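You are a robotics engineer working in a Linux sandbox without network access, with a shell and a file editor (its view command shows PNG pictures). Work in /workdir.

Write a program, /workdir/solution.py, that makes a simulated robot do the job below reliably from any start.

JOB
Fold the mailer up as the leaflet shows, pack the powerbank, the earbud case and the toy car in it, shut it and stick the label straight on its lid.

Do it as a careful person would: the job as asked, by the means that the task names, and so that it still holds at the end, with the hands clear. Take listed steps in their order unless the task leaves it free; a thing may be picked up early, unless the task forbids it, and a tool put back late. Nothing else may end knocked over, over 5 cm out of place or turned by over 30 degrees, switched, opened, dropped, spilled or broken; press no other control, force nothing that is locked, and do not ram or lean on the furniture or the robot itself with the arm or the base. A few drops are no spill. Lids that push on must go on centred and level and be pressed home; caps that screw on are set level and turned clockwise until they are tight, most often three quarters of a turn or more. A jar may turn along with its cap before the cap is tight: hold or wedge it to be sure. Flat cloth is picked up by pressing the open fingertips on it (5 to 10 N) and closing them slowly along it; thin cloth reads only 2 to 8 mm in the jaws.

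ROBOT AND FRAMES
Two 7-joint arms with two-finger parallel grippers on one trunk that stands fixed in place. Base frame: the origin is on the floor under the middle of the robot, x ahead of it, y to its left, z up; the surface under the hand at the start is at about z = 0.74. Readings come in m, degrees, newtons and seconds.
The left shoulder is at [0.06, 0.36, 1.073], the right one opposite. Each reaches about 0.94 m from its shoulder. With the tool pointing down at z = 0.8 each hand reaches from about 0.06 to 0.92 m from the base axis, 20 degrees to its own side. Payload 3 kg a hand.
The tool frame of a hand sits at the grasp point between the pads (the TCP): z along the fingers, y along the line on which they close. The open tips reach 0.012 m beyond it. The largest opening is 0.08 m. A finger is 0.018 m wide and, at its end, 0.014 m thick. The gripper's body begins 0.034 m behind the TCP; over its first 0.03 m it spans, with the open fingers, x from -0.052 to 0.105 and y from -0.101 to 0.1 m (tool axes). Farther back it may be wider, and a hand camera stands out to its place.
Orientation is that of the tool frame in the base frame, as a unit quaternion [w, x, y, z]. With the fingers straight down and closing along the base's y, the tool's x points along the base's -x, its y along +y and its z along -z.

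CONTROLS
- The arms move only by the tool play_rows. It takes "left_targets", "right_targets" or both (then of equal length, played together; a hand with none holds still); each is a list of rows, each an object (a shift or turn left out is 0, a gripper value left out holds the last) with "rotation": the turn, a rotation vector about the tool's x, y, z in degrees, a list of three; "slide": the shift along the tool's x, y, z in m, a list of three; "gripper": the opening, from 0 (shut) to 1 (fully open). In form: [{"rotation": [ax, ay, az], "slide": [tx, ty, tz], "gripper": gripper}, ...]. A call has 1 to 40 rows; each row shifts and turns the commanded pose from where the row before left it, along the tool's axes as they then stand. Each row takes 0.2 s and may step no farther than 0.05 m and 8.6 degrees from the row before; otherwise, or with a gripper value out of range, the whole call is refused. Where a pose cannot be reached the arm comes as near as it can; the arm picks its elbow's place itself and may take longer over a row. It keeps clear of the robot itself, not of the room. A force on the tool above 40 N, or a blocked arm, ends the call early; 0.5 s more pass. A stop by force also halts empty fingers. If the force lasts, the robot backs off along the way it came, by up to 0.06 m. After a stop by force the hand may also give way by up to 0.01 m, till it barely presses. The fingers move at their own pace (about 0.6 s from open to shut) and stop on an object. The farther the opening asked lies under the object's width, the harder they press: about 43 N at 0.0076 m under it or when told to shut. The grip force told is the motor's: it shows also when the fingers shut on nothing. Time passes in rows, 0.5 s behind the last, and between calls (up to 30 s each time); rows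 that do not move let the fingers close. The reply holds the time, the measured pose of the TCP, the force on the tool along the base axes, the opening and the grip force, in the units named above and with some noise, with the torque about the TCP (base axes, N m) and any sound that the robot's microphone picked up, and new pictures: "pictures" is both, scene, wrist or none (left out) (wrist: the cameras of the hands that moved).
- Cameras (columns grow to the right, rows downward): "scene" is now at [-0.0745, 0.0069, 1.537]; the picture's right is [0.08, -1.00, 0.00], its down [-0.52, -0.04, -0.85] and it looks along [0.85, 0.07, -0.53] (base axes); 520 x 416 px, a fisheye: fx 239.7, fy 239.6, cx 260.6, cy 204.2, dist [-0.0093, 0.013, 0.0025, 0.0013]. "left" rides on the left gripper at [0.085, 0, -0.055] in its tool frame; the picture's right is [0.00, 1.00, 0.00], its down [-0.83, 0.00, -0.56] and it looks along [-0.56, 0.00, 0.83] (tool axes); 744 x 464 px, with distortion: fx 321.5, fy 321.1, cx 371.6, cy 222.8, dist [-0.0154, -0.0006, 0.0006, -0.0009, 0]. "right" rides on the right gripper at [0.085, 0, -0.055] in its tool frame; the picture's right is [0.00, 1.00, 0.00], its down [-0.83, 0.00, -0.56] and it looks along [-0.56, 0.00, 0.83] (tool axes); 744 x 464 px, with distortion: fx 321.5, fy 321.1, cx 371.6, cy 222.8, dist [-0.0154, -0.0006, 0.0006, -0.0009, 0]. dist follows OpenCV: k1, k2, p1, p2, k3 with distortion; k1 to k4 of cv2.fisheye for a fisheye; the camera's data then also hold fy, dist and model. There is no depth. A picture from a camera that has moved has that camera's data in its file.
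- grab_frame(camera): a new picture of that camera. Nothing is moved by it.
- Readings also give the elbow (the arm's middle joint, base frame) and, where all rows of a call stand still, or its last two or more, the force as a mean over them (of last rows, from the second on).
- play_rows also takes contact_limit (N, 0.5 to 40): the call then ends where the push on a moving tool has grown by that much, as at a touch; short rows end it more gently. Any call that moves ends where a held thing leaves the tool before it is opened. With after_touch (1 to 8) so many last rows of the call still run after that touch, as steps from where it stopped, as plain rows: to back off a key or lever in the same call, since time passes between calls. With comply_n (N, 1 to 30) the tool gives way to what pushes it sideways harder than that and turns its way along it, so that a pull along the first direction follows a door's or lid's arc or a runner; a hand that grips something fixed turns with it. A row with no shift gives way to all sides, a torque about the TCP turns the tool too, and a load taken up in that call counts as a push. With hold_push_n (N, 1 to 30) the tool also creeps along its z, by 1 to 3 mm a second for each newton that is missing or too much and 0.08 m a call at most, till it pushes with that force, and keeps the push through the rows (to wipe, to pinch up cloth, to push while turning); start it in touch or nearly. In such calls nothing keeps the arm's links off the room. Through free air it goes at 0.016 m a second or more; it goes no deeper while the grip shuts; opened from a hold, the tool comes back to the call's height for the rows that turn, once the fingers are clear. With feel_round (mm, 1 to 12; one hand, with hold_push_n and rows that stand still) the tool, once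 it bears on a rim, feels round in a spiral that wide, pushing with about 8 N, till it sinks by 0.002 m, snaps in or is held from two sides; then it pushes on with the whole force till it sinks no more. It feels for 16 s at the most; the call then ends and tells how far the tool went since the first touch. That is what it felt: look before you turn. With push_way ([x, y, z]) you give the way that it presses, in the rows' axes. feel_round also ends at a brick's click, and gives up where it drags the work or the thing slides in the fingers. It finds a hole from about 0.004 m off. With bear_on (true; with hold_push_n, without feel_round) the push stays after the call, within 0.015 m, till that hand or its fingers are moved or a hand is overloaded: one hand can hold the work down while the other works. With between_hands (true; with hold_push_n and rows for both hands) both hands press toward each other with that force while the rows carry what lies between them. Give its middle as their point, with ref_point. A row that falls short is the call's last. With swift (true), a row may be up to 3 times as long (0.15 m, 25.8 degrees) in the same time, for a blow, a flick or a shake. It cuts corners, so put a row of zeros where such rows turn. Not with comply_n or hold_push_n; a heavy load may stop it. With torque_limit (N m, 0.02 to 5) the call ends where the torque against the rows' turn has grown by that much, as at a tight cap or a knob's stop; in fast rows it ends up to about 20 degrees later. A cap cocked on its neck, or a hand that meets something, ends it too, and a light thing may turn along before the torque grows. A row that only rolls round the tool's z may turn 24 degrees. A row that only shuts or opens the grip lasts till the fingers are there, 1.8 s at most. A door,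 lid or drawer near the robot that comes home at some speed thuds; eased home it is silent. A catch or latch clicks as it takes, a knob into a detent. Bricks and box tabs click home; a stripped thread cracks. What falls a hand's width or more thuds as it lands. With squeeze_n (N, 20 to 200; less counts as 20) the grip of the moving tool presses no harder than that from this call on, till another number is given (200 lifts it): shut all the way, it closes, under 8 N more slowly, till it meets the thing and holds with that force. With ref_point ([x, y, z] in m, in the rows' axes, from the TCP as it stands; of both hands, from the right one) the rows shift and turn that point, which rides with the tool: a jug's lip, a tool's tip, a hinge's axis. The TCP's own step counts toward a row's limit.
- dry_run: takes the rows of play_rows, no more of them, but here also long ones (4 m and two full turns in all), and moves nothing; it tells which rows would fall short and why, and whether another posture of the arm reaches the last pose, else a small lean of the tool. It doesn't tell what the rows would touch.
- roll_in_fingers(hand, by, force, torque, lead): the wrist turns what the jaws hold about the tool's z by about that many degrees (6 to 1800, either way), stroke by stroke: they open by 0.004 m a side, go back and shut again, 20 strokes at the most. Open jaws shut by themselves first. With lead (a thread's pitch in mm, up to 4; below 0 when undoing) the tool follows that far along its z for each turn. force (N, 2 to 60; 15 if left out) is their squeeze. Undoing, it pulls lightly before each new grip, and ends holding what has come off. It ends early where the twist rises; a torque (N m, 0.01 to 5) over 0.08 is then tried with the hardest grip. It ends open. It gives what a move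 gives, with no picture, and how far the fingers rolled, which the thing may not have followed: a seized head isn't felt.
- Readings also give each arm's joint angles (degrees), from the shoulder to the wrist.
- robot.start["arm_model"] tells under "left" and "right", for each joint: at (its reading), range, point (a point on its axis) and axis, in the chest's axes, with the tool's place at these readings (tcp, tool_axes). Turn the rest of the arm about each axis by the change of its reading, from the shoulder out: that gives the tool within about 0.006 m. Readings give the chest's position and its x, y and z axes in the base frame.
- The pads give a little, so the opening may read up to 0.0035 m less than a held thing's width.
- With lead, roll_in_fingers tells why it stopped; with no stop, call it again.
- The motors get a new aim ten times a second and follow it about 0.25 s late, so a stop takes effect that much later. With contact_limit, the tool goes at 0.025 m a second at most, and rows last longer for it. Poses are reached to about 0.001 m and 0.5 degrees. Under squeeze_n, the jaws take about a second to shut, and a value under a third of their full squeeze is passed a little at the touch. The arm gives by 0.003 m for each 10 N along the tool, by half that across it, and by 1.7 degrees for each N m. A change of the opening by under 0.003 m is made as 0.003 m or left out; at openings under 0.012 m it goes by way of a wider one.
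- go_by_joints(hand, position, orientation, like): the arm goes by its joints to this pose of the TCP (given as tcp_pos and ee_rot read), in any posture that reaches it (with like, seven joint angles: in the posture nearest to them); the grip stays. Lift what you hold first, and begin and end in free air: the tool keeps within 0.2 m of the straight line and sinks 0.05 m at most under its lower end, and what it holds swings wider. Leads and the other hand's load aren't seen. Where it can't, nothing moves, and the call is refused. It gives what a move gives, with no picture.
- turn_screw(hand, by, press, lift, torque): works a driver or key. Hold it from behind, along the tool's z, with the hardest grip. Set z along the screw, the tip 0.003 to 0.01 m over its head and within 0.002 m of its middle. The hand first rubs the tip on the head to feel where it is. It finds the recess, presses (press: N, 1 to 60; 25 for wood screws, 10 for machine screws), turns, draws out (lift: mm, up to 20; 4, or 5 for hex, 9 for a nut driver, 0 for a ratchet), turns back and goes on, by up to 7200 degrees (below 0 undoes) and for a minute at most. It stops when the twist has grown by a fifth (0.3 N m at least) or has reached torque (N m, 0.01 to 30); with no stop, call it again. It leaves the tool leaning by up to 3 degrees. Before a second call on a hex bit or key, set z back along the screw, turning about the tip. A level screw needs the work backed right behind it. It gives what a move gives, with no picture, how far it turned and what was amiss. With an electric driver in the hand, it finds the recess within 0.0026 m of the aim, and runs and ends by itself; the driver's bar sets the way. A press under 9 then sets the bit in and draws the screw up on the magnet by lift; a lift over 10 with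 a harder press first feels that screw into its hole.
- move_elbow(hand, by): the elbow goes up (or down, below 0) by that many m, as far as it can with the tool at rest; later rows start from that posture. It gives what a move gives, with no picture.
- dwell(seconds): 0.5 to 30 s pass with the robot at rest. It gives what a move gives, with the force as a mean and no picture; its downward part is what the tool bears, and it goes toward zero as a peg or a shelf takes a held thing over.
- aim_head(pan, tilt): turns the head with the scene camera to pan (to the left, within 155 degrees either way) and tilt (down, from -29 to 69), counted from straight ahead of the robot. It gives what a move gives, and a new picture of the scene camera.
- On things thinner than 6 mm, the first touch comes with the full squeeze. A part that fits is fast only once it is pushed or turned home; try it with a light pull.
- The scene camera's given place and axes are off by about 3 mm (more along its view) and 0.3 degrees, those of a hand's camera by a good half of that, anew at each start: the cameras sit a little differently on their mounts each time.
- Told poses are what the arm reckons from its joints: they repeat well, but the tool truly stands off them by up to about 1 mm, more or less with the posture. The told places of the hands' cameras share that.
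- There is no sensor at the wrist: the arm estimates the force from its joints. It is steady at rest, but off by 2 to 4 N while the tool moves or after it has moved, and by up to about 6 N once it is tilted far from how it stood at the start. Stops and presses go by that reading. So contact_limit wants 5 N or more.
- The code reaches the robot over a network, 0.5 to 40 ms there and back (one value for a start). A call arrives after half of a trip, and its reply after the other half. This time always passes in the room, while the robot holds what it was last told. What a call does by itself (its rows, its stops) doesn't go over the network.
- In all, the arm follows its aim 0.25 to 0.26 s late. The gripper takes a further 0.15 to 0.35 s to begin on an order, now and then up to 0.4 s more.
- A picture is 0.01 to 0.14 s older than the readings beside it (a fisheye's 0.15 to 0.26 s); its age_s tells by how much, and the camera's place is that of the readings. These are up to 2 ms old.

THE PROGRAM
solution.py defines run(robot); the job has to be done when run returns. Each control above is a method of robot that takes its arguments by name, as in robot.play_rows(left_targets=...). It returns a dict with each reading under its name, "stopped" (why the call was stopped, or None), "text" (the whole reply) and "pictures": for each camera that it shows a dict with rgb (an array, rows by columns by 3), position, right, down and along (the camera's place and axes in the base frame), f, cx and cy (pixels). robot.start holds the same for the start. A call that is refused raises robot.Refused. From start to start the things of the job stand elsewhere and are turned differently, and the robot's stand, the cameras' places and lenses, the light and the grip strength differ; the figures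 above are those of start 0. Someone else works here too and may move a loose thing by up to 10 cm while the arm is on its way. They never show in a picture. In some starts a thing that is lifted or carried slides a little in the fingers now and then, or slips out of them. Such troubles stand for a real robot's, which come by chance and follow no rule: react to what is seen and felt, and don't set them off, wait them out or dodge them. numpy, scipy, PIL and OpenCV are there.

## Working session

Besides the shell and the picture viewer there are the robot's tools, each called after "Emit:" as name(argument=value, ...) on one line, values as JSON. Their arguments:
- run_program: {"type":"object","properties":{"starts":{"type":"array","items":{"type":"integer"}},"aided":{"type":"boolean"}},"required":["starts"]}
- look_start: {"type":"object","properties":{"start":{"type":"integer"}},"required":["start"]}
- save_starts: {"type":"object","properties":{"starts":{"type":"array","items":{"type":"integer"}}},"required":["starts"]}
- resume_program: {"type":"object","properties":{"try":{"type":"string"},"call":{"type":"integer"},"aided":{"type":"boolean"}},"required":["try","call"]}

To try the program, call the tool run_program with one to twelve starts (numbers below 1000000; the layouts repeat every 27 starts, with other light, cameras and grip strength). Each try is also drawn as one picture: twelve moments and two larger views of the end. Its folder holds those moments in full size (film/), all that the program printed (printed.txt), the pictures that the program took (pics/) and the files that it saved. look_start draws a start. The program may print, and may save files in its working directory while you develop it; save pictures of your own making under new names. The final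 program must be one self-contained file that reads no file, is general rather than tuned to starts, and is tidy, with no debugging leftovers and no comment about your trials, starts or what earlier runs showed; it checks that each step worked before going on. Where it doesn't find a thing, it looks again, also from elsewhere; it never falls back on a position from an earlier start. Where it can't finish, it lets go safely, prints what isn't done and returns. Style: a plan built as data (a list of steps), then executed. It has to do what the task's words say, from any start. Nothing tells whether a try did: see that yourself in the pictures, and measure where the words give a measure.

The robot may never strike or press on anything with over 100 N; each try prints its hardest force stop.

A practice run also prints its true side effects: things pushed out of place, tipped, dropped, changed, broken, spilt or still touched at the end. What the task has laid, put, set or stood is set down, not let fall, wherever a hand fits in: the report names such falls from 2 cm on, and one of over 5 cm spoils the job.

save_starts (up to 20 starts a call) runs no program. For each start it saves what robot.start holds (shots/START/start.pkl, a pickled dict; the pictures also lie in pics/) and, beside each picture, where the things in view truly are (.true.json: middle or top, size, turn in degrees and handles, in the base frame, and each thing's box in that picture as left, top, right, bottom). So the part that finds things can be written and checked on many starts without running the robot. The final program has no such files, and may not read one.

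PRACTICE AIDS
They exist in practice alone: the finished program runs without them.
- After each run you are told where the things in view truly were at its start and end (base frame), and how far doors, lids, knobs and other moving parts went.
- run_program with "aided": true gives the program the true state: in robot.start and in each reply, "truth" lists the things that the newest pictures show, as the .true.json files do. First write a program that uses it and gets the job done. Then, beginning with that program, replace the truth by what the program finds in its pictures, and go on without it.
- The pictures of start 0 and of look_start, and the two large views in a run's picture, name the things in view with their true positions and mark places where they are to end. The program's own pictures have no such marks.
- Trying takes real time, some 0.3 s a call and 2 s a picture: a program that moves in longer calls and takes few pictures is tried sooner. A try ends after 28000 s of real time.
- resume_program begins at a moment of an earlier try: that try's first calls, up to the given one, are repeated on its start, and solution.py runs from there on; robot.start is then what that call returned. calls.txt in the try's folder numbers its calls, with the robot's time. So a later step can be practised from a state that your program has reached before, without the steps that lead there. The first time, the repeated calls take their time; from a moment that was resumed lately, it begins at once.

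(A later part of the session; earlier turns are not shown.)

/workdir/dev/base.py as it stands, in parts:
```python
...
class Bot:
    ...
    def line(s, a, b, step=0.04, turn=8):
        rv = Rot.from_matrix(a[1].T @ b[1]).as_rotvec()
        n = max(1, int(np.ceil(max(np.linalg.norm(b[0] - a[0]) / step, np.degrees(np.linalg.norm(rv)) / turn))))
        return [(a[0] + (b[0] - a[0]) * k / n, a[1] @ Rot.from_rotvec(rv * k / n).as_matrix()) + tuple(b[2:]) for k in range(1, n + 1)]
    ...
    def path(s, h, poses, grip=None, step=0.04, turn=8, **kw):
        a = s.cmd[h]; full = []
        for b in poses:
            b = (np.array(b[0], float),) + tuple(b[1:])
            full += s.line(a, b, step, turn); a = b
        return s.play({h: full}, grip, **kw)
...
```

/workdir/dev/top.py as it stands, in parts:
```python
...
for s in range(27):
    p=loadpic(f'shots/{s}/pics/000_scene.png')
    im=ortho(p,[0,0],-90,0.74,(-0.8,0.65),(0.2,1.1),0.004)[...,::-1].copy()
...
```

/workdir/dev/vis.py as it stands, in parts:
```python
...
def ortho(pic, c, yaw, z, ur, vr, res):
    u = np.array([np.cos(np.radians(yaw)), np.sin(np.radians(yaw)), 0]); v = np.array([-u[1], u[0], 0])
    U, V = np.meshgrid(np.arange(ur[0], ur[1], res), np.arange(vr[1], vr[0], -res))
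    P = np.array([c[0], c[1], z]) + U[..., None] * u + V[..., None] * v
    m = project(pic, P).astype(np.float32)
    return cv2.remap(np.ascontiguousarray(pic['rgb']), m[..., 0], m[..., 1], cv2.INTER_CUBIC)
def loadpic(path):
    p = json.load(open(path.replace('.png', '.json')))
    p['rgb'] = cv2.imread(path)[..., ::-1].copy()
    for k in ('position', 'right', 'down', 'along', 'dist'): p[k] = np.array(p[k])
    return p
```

View /workdir/v/a.png

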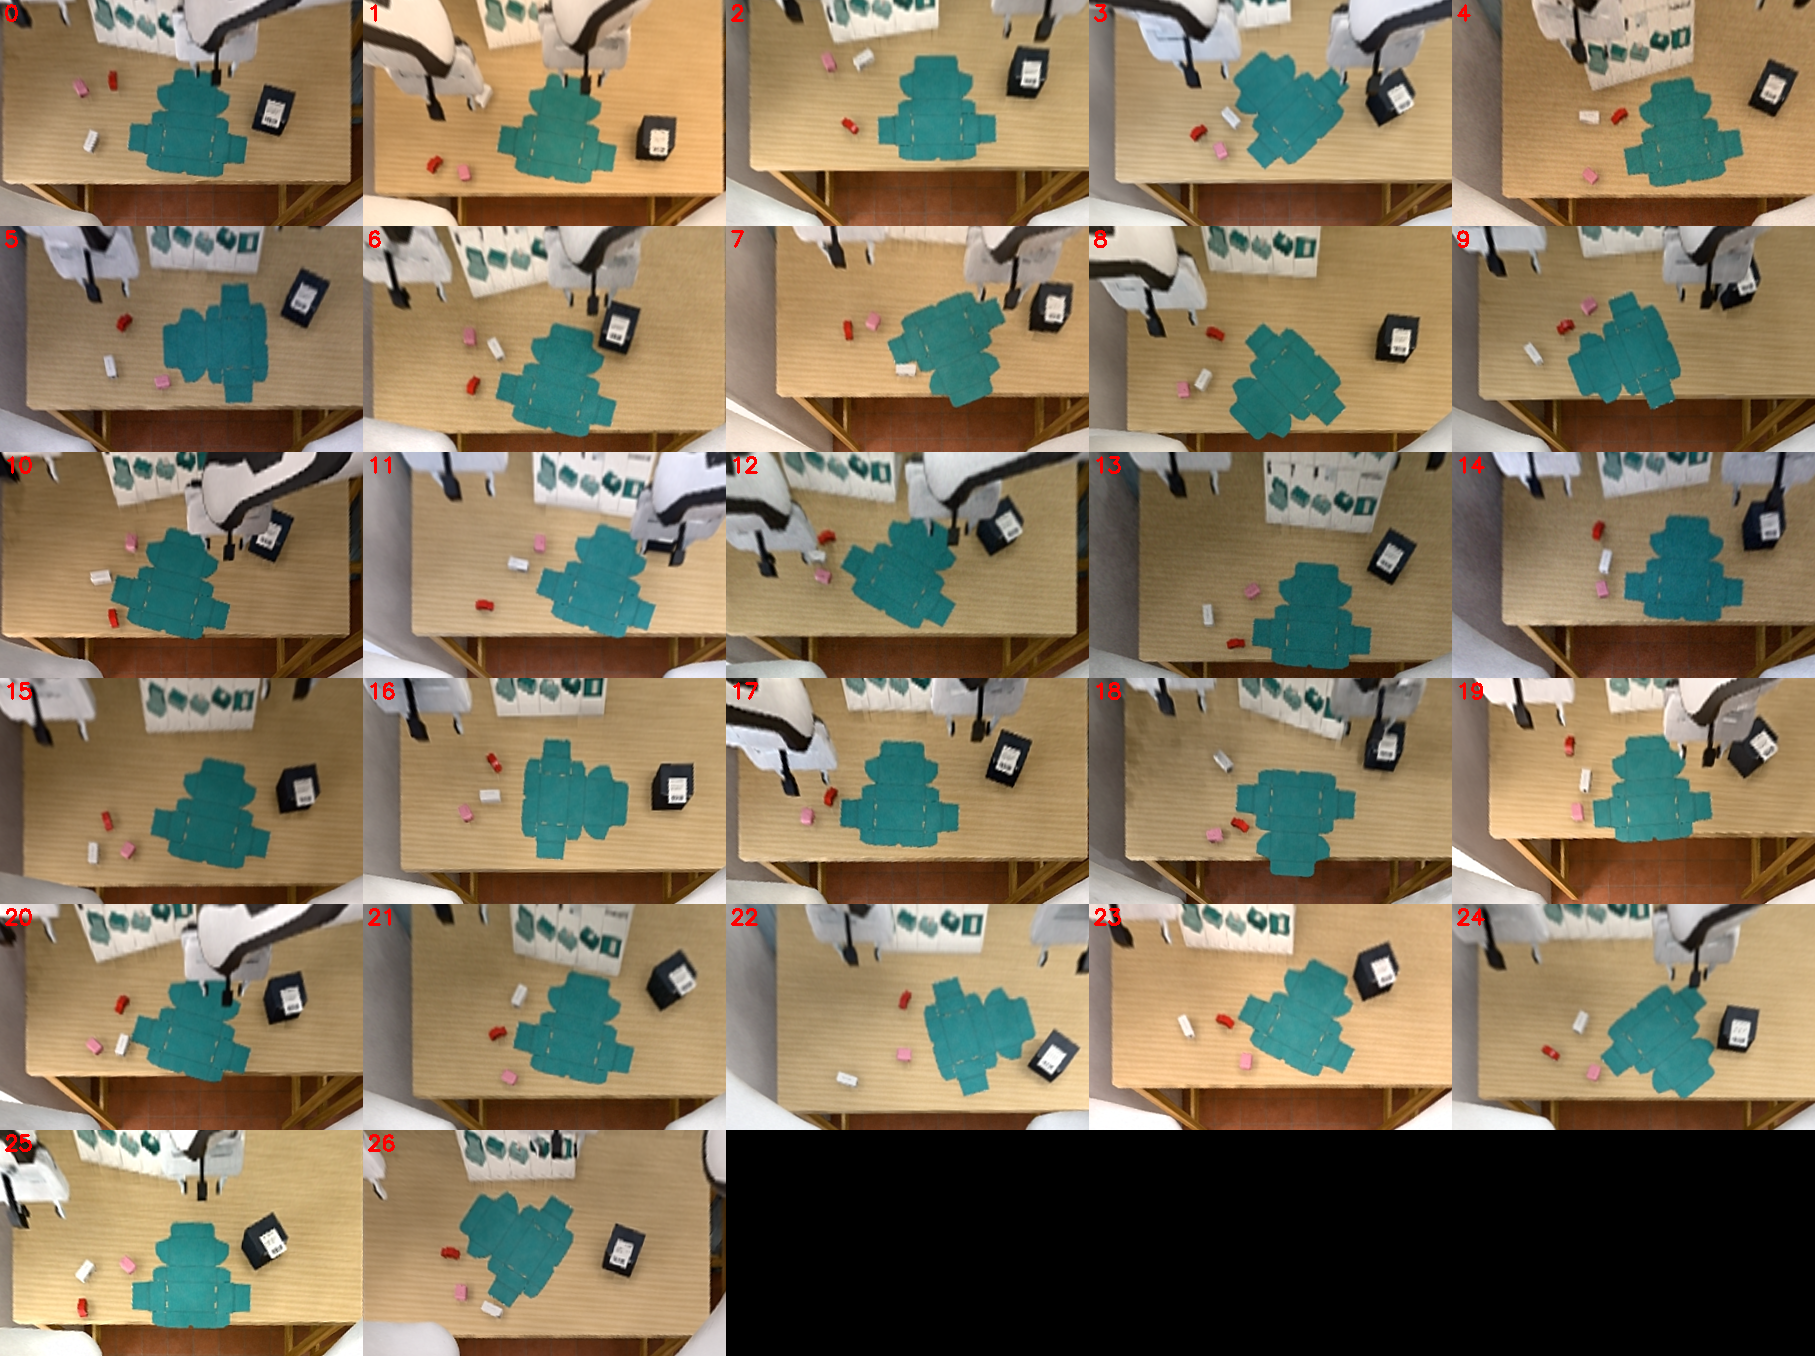

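```bash
cd /workdir && for r in 021 025 031 032 035 036; do echo "#### $r"; grep -E "^==|     >" runs/${r}_start25/log.txt | cut -c1-150; done
```

```text
#### 021
== front1
     >   [[0.426, 0.036, 0.741], -91.0, 0]
     >  FW=63 [[0.43, 0.035, 0.741], -90.0, 0]
     >  FW=26 [[0.43, 0.035, 0.742], -90.0, 0]
== front2
     >  FW=26 [[0.43, 0.035, 0.742], -90.0, 0]
     >  FW=138 LFE=-3 RFE=-3 [[0.431, 0.036, 0.742], -90.0, 0]
     >  FW=71 LFE=-1 [[0.432, 0.036, 0.742], -90.0, 0]
== flap
     >  RFE=-1 [[0.431, 0.036, 0.742], -90.0, 0]
     >  FW=71 LFE=-1 RFE=-1 TF=1 [[0.427, 0.036, 0.741], -90.0, 0]
     >  FW=71 LFE=-1 RFE=-1 TF=1 [[0.427, 0.036, 0.742], -90.0, 0]
     >  FW=71 LFE=-1 RFE=-1 TF=1 [[0.428, 0.036, 0.742], -90.0, 0]
     >  FW=71 LFE=-1 RFE=-1 TF=1 [[0.428, 0.036, 0.742], -90.0, 0]
== back
     >  RFE=-1 TF=1 [[0.428, 0.036, 0.742], -90.0, 0]
     >  RFE=-1 [[0.428, 0.037, 0.742], -90.0, 0]
     >  RFE=-1 [[0.428, 0.037, 0.742], -90.0, 0]
     >  FW=71 LFE=-1 RFE=-1 [[0.428, 0.037, 0.742], -90.0, 0]
     >  FW=71 LFE=-1 RFE=-1 [[0.428, 0.037, 0.742], -90.0, 0]
     >  FW=71 LFE=-1 RFE=-1 [[0.428, 0.037, 0.742], -90.0, 0]
     >  FW=71 RFE=-1 [[0.428, 0.037, 0.742], -90.0, 0]
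#### 025
== back3
     >  BW=67 LBE=-1 L=1 RBE=-1 [[0.429, 0.037, 0.742], -90.0, 0]
== ears(b,1)
     >  LBE=-1 RBE=-1 [[0.429, 0.037, 0.741], -91.0, 0]
     >  BW=58 FW=72 LBE=-6 LOW=1 L=-4 RBE=90 RLW=-2 [[0.411, 0.072, 0.743], -93.0, 1]
     >  BW=60 LBE=-3 LFE=3 LLW=-2 LOW=3 L=-2 RBE=45 RLW=-2 [[0.412, 0.068, 0.746], -93.0, 3]
     >  LBE=-2 RBE=45 RFE=-1 [[0.437, 0.072, 0.741], -87.0, 0]
     >  LBE=-2 LLW=-2 RBE=45 RFE=-1 [[0.437, 0.072, 0.741], -87.0, 0]
     >  BW=58 FW=45 LBE=-2 LLW=-2 L=-1 [[0.437, 0.072, 0.742], -87.0, 0]
== ears(b,-1)
     >  BW=58 FW=45 LBE=-2 LLW=-2 L=-1 [[0.437, 0.072, 0.742], -87.0, 0]
     >  BW=56 FW=45 LBE=146 L=-1 RBE=45 RFE=-1 RLW=-2 [[0.436, 0.072, 0.742], -87.0, 0]
     >  BW=56 FW=45 LBE=75 L=-1 RBE=45 RFE=-1 RLW=-2 [[0.436, 0.072, 0.741], -87.0, 0]
     >  BW=56 FW=31 LBE=74 LFE=-2 RBE=45 RLW=-2 [[0.445, 0.072, 0.742], -89.0, 0]
     >  FW=31 LBE=74 LFE=-2 RBE=45 RLW=-2 [[0.445, 0.072, 0.742], -89.0, 0]
     >  BW=56 LBE=74 LFE=-2 RBE=45 RLW=-1 [[0.444, 0.072, 0.742], -88.0, 0]
#### 031
== shift(b,.44,.11)
     >  LBE=-1 RBE=-1 [[0.429, 0.037, 0.741], -91.0, 0]
     >  LBE=-1 LFE=-1 [[0.44, 0.11, 0.742], -90.0, 0]
== ears(b,1,172,(70,66))
     >  LBE=-1 LFE=-1 [[0.44, 0.11, 0.742], -90.0, 0]
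     >  BW=56 FW=71 LBE=-1 LFE=-1 RBE=171 [[0.44, 0.11, 0.742], -90.0, 0]
     >  BW=56 LBE=-1 LFE=-1 RBE=87 [[0.44, 0.11, 0.742], -90.0, 0]
     >  BW=56 FW=63 LBE=-1 LFE=-1 RBE=87 RFE=172 [[0.44, 0.11, 0.742], -90.0, 0]
     >  LBE=-1 LFE=-1 RBE=87 RFE=89 [[0.44, 0.11, 0.742], -90.0, 0]
     >  LBE=-1 LFE=-1 RBE=87 RFE=89 [[0.44, 0.11, 0.742], -90.0, 0]
== shift(b,.44,.03,67)
     >  LBE=-1 LFE=-1 RBE=87 RFE=89 [[0.44, 0.11, 0.742], -90.0, 0]
     >  LBE=-1 LFE=-1 RBE=87 RFE=89 [[0.44, 0.03, 0.741], -90.0, 0]
== ears(b,-1,172,(68,63))
     >  LBE=-1 LFE=-1 RBE=87 RFE=89 [[0.44, 0.03, 0.741], -90.0, 0]
     >  BW=55 FW=66 LBE=171 RBE=87 RFE=89 [[0.44, 0.03, 0.742], -90.0, 0]
     >  BW=55 LBE=87 LFE=-1 RBE=87 RFE=89 [[0.44, 0.03, 0.742], -90.0, 0]
     >  BW=55 FW=59 LBE=87 LFE=172 RBE=87 RFE=89 [[0.441, 0.03, 0.742], -90.0, 0]
     >  LBE=87 LFE=90 RBE=87 RFE=89 [[0.441, 0.03, 0.742], -90.0, 0]
     >  LFE=90 RBE=87 RFE=89 [[0.441, 0.03, 0.742], -90.0, 0]
== shift(b,.44,.11,67)
     >  LFE=90 RBE=87 RFE=89 [[0.441, 0.03, 0.742], -90.0, 0]
     >  LBE=87 LFE=90 RBE=87 RFE=89 [[0.439, 0.111, 0.741], -90.0, 0]
== side1(b,1,67)
     >  LBE=87 LFE=90 RBE=87 RFE=89 [[0.439, 0.111, 0.741], -90.0, 0]
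     >  BW=56 FW=83 LBE=87 LFE=89 RBE=87 RFE=89 [[0.439, 0.119, 0.747], -90.0, 5]
     >  BW=56 FW=88 LBE=87 LFE=89 RBE=87 RFE=89 [[0.44, 0.111, 0.741], -90.0, 0]
     >  BW=56 FW=88 LBE=87 LFE=89 RBE=87 RFE=89 [[0.44, 0.111, 0.741], -90.0, 0]
     >  BW=56 FW=88 LBE=87 LFE=89 RBE=87 RFE=89 [[0.44, 0.111, 0.741], -90.0, 0]
     >  BW=56 FW=67 LBE=87 LFE=89 RBE=87 RFE=89 [[0.44, 0.111, 0.741], -90.0, 0]
#### 032
== side1(b,1,63) 249.7
     >  LBE=87 LFE=90 RBE=87 RFE=89 [[0.439, 0.111, 0.741], -90.0, 0]
     >  BW=56 FW=76 LBE=87 LFE=89 RBE=87 RFE=89 [[0.443, 0.111, 0.759], -90.0, 16]
     >  BW=56 FW=76 LBE=87 LFE=89 RBE=87 RFE=89 RIW=5 ROW=9 RWT=5 [[0.44, 0.112, 0.742], -89.0, 0]
     >  BW=56 FW=76 LBE=87 LFE=89 RBE=88 RFE=89 RIW=5 ROW=88 RWT=5 [[0.439, 0.111, 0.741], -90.0, 0]
     >  BW=56 FW=76 LBE=87 LFE=89 RBE=87 RFE=89 RIW=1 ROW=41 RWT=1 [[0.439, 0.112, 0.742], -90.0, 0]
     >  BW=56 FW=65 LBE=87 LFE=89 RBE=87 RFE=89 RIW=1 ROW=40 RWT=1 [[0.439, 0.111, 0.741], -90.0, 0]
== draw(b,-1) 286.6
     >  BW=56 FW=65 LBE=87 LFE=89 RBE=87 RFE=89 RIW=1 ROW=40 RWT=1 [[0.439, 0.111, 0.741], -90.0, 0]
     >  BW=57 FW=91 LBE=87 LFE=89 RBE=87 RFE=89 ROW=40 RWT=1 [[0.439, 0.111, 0.742], -90.0, 0]
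     >  BW=92 FW=91 LBE=88 LFE=89 RBE=88 RFE=89 ROW=40 [[0.439, 0.111, 0.741], -90.0, 0]
     >  BW=92 FW=92 LBE=88 LFE=89 RBE=88 RFE=89 ROW=40 [[0.439, 0.111, 0.741], -90.0, 0]
     >  BW=92 FW=92 LBE=88 LFE=89 RBE=88 RFE=89 ROW=40 RWT=1 [[0.439, 0.111, 0.741], -90.0, 0]
     >  BW=92 FW=91 LBE=88 LFE=90 RIW=1 ROW=40 RWT=1 [[0.439, 0.111, 0.741], -90.0, 0]
     >  BW=92 FW=92 LBE=112 LFE=116 LLW=8 LOW=2 RIW=3 RLW=5 ROW=66 RWT=4 [[0.444, 0.144, 0.746], -88.0, 2]
== side2(b,1) 330.8
     >  BW=92 FW=92 LBE=112 LFE=116 LLW=8 LOW=2 RIW=3 RLW=5 ROW=66 RWT=4 [[0.444, 0.144, 0.746], -88.0, 2]
     >  BW=91 FW=92 LBE=112 LFE=117 RBE=90 RFE=90 RIW=20 ROW=90 RWT=70 [[0.443, 0.137, 0.741], -88.0, 0]
     >  BW=91 FW=91 LBE=111 LFE=117 RBE=90 RFE=90 RIW=24 ROW=88 RWT=79 [[0.443, 0.136, 0.741], -88.0, 0]
     >  BW=91 FW=91 LBE=111 LFE=116 RBE=90 RFE=90 RIW=23 ROW=90 RWT=90 [[0.443, 0.136, 0.741], -88.0, 0]
     >  BW=91 FW=91 LBE=111 LFE=117 RBE=92 RFE=92 RIW=28 ROW=90 RWT=99 [[0.443, 0.139, 0.741], -88.0, 0]
     >  BW=90 FW=91 LBE=110 LFE=116 RBE=90 RFE=91 RIW=50 ROW=90 RWT=98 [[0.443, 0.139, 0.741], -88.0, 0]
     >  BW=90 FW=91 LBE=105 LFE=117 RBE=90 RFE=90 RIW=61 ROW=90 RWT=99 [[0.443, 0.141, 0.741], -88.0, 0]
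     >  BW=90 FW=91 LBE=104 LFE=116 RBE=90 RFE=90 RIW=64 ROW=89 RWT=98 [[0.443, 0.14, 0.741], -88.0, 0]
== side3(b,1) 346.3
     >  BW=90 FW=91 LBE=104 LFE=116 RBE=90 RFE=90 RIW=64 ROW=89 RWT=98 [[0.443, 0.14, 0.741], -88.0, 0]
     >  BW=90 FW=91 LBE=104 LFE=116 RBE=90 RFE=90 RIW=67 ROW=89 RWT=95 [[0.443, 0.14, 0.742], -88.0, 0]
     >  BW=90 FW=91 LBE=103 LFE=116 RBE=90 RFE=90 RIW=54 ROW=89 RWT=94 [[0.443, 0.14, 0.741], -88.0, 0]
     >  BW=90 FW=91 LBE=103 LFE=116 RBE=87 RIW=35 RWT=57 [[0.443, 0.139, 0.741], -88.0, 0]
     >  BW=68 FW=72 LBE=87 LFE=90 RIW=35 RWT=57 [[0.443, 0.135, 0.741], -89.0, 0]
#### 035
== test 348.4
     >  BW=86 LBE=86 LFE=89 RBE=90 RFE=90 RIW=107 ROW=90 RWT=70 [[0.44, 0.111, 0.741], -90.0, 0]
     >  BW=86 LBE=86 LFE=90 RBE=90 RFE=90 RIW=109 ROW=90 RWT=71 [[0.44, 0.111, 0.741], -90.0, 0]
     >  BW=86 LBE=86 LFE=90 RBE=90 RFE=90 RIW=109 ROW=90 RWT=71 [[0.44, 0.111, 0.741], -90.0, 0]
     >  BW=86 LBE=86 LFE=90 RBE=90 RFE=90 RIW=109 ROW=90 RWT=71 [[0.44, 0.111, 0.741], -90.0, 0]
     >  BW=86 LBE=86 LFE=90 RBE=90 RFE=90 RIW=109 ROW=90 RWT=71 [[0.44, 0.111, 0.741], -90.0, 0]
     >  BW=86 LBE=86 LFE=90 RBE=90 RFE=90 RIW=101 ROW=90 RWT=80 [[0.44, 0.111, 0.741], -90.0, 0]
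     >  BW=86 LBE=86 LFE=90 RBE=90 RFE=90 RIW=101 ROW=90 RWT=80 [[0.44, 0.111, 0.741], -90.0, 0]
     >  LBE=86 LFE=89 RBE=90 RFE=90 RIW=99 ROW=90 RWT=80 [[0.44, 0.111, 0.741], -90.0, 0]
     >  LBE=86 LFE=90 L=-13 RBE=90 RFE=90 RIW=99 ROW=90 RWT=80 [[0.44, 0.111, 0.741], -90.0, 0]
#### 036
== unwedge(b,-1) 359.4
     >  LBE=86 LFE=89 RBE=90 RFE=90 RIW=99 ROW=90 RWT=80 [[0.44, 0.111, 0.741], -90.0, 0]
     >  BW=87 FW=87 RBE=90 RFE=90 RIW=99 ROW=90 RWT=80 [[0.44, 0.111, 0.741], -90.0, 0]
== shift(b,.46,.02,86) 363.6
     >  BW=87 FW=87 RBE=90 RFE=90 RIW=99 ROW=90 RWT=80 [[0.44, 0.111, 0.741], -90.0, 0]
     >  LFE=86 RBE=90 RFE=90 RIW=99 ROW=90 RWT=80 [[0.46, 0.019, 0.741], -90.0, 0]
== second(b,-1) 376.2
     >  RBE=90 RFE=90 RIW=99 ROW=90 RWT=80 [[0.46, 0.019, 0.741], -90.0, 0]
     >  BW=87 FW=87 RBE=90 RFE=90 RIW=99 ROW=90 RWT=80 [[0.463, 0.019, 0.759], -90.0, 15]
     >  BW=87 FW=88 LFE=86 LIW=5 LOW=8 RBE=90 RFE=90 RIW=99 ROW=90 RWT=80 [[0.461, 0.019, 0.744], -91.0, 3]
     >  FW=88 LBE=90 LFE=90 LIW=5 LOW=90 LWT=6 RBE=90 RFE=90 RIW=99 ROW=90 RWT=80 [[0.459, 0.019, 0.744], -90.0, 2]
     >  FW=88 LBE=90 LFE=90 LIW=10 LOW=90 LWT=84 RFE=90 RIW=99 ROW=90 RWT=80 [[0.46, 0.018, 0.743], -91.0, 2]
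     >  FW=87 LBE=89 LFE=89 LIW=42 LOW=89 LWT=98 RFE=90 RIW=99 ROW=90 RWT=80 [[0.459, 0.02, 0.742], -90.0, 1]
     >  FW=87 LBE=89 LFE=89 LIW=55 LOW=89 LWT=98 RFE=90 RIW=99 ROW=90 RWT=80 [[0.459, 0.02, 0.742], -90.0, 1]
     >  FW=87 LBE=89 LFE=89 LIW=63 LOW=89 LWT=98 RFE=90 RIW=99 ROW=90 RWT=80 [[0.458, 0.02, 0.742], -90.0, 1]
     >  FW=86 LBE=90 LFE=90 LIW=107 LOW=90 LWT=69 RFE=90 RIW=99 ROW=90 RWT=80 [[0.458, 0.02, 0.741], -90.0, 0]
     >  FW=86 LBE=90 LFE=90 LIW=109 LOW=90 LWT=71 RFE=90 RIW=99 ROW=90 RWT=80 [[0.458, 0.02, 0.741], -90.0, 0]
     >  FW=86 LBE=90 LFE=90 LIW=100 LOW=90 LWT=80 RFE=90 RIW=99 ROW=90 RWT=80 [[0.458, 0.02, 0.741], -90.0, 0]
     >  FW=88 LBE=90 LIW=99 LOW=90 LWT=80 RBE=90 RFE=90 RIW=99 ROW=90 RWT=80 [[0.459, 0.019, 0.744], -90.0, 2]
     >  LFE=90 LIW=99 LOW=90 LWT=80 RFE=90 ROW=90 RWT=80 [[0.458, 0.019, 0.741], -90.0, 0]
```

```bash
cd /workdir && cat > /tmp/w.py <<'E'
import sys; sys.path.insert(0,'dev')
from vis import *
ims=[]
for s in (4,5,11,13,22,26):
    p=loadpic(f'shots/{s}/pics/000_scene.png')
    im=ortho(p,[0,0],-90,0.0,(-1.3,1.3),(-0.1,1.2),0.005)[...,::-1].copy()
    for y in (0.6,0.8,1.0,-0.6,-0.8,-1.0): 
        c=int((1.3-y)/0.005); cv2.line(im,(c,170),(c,260),(0,255,0),1)
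    cv2.putText(im,str(s),(4,20),0,.7,(0,0,255),2); ims.append(im)
cv2.imwrite('v/a.png',np.vstack([np.hstack(ims[i:i+3]) for i in range(0,6,3)]))
E
python3 /tmp/w.py
```

```text
(no output)
```

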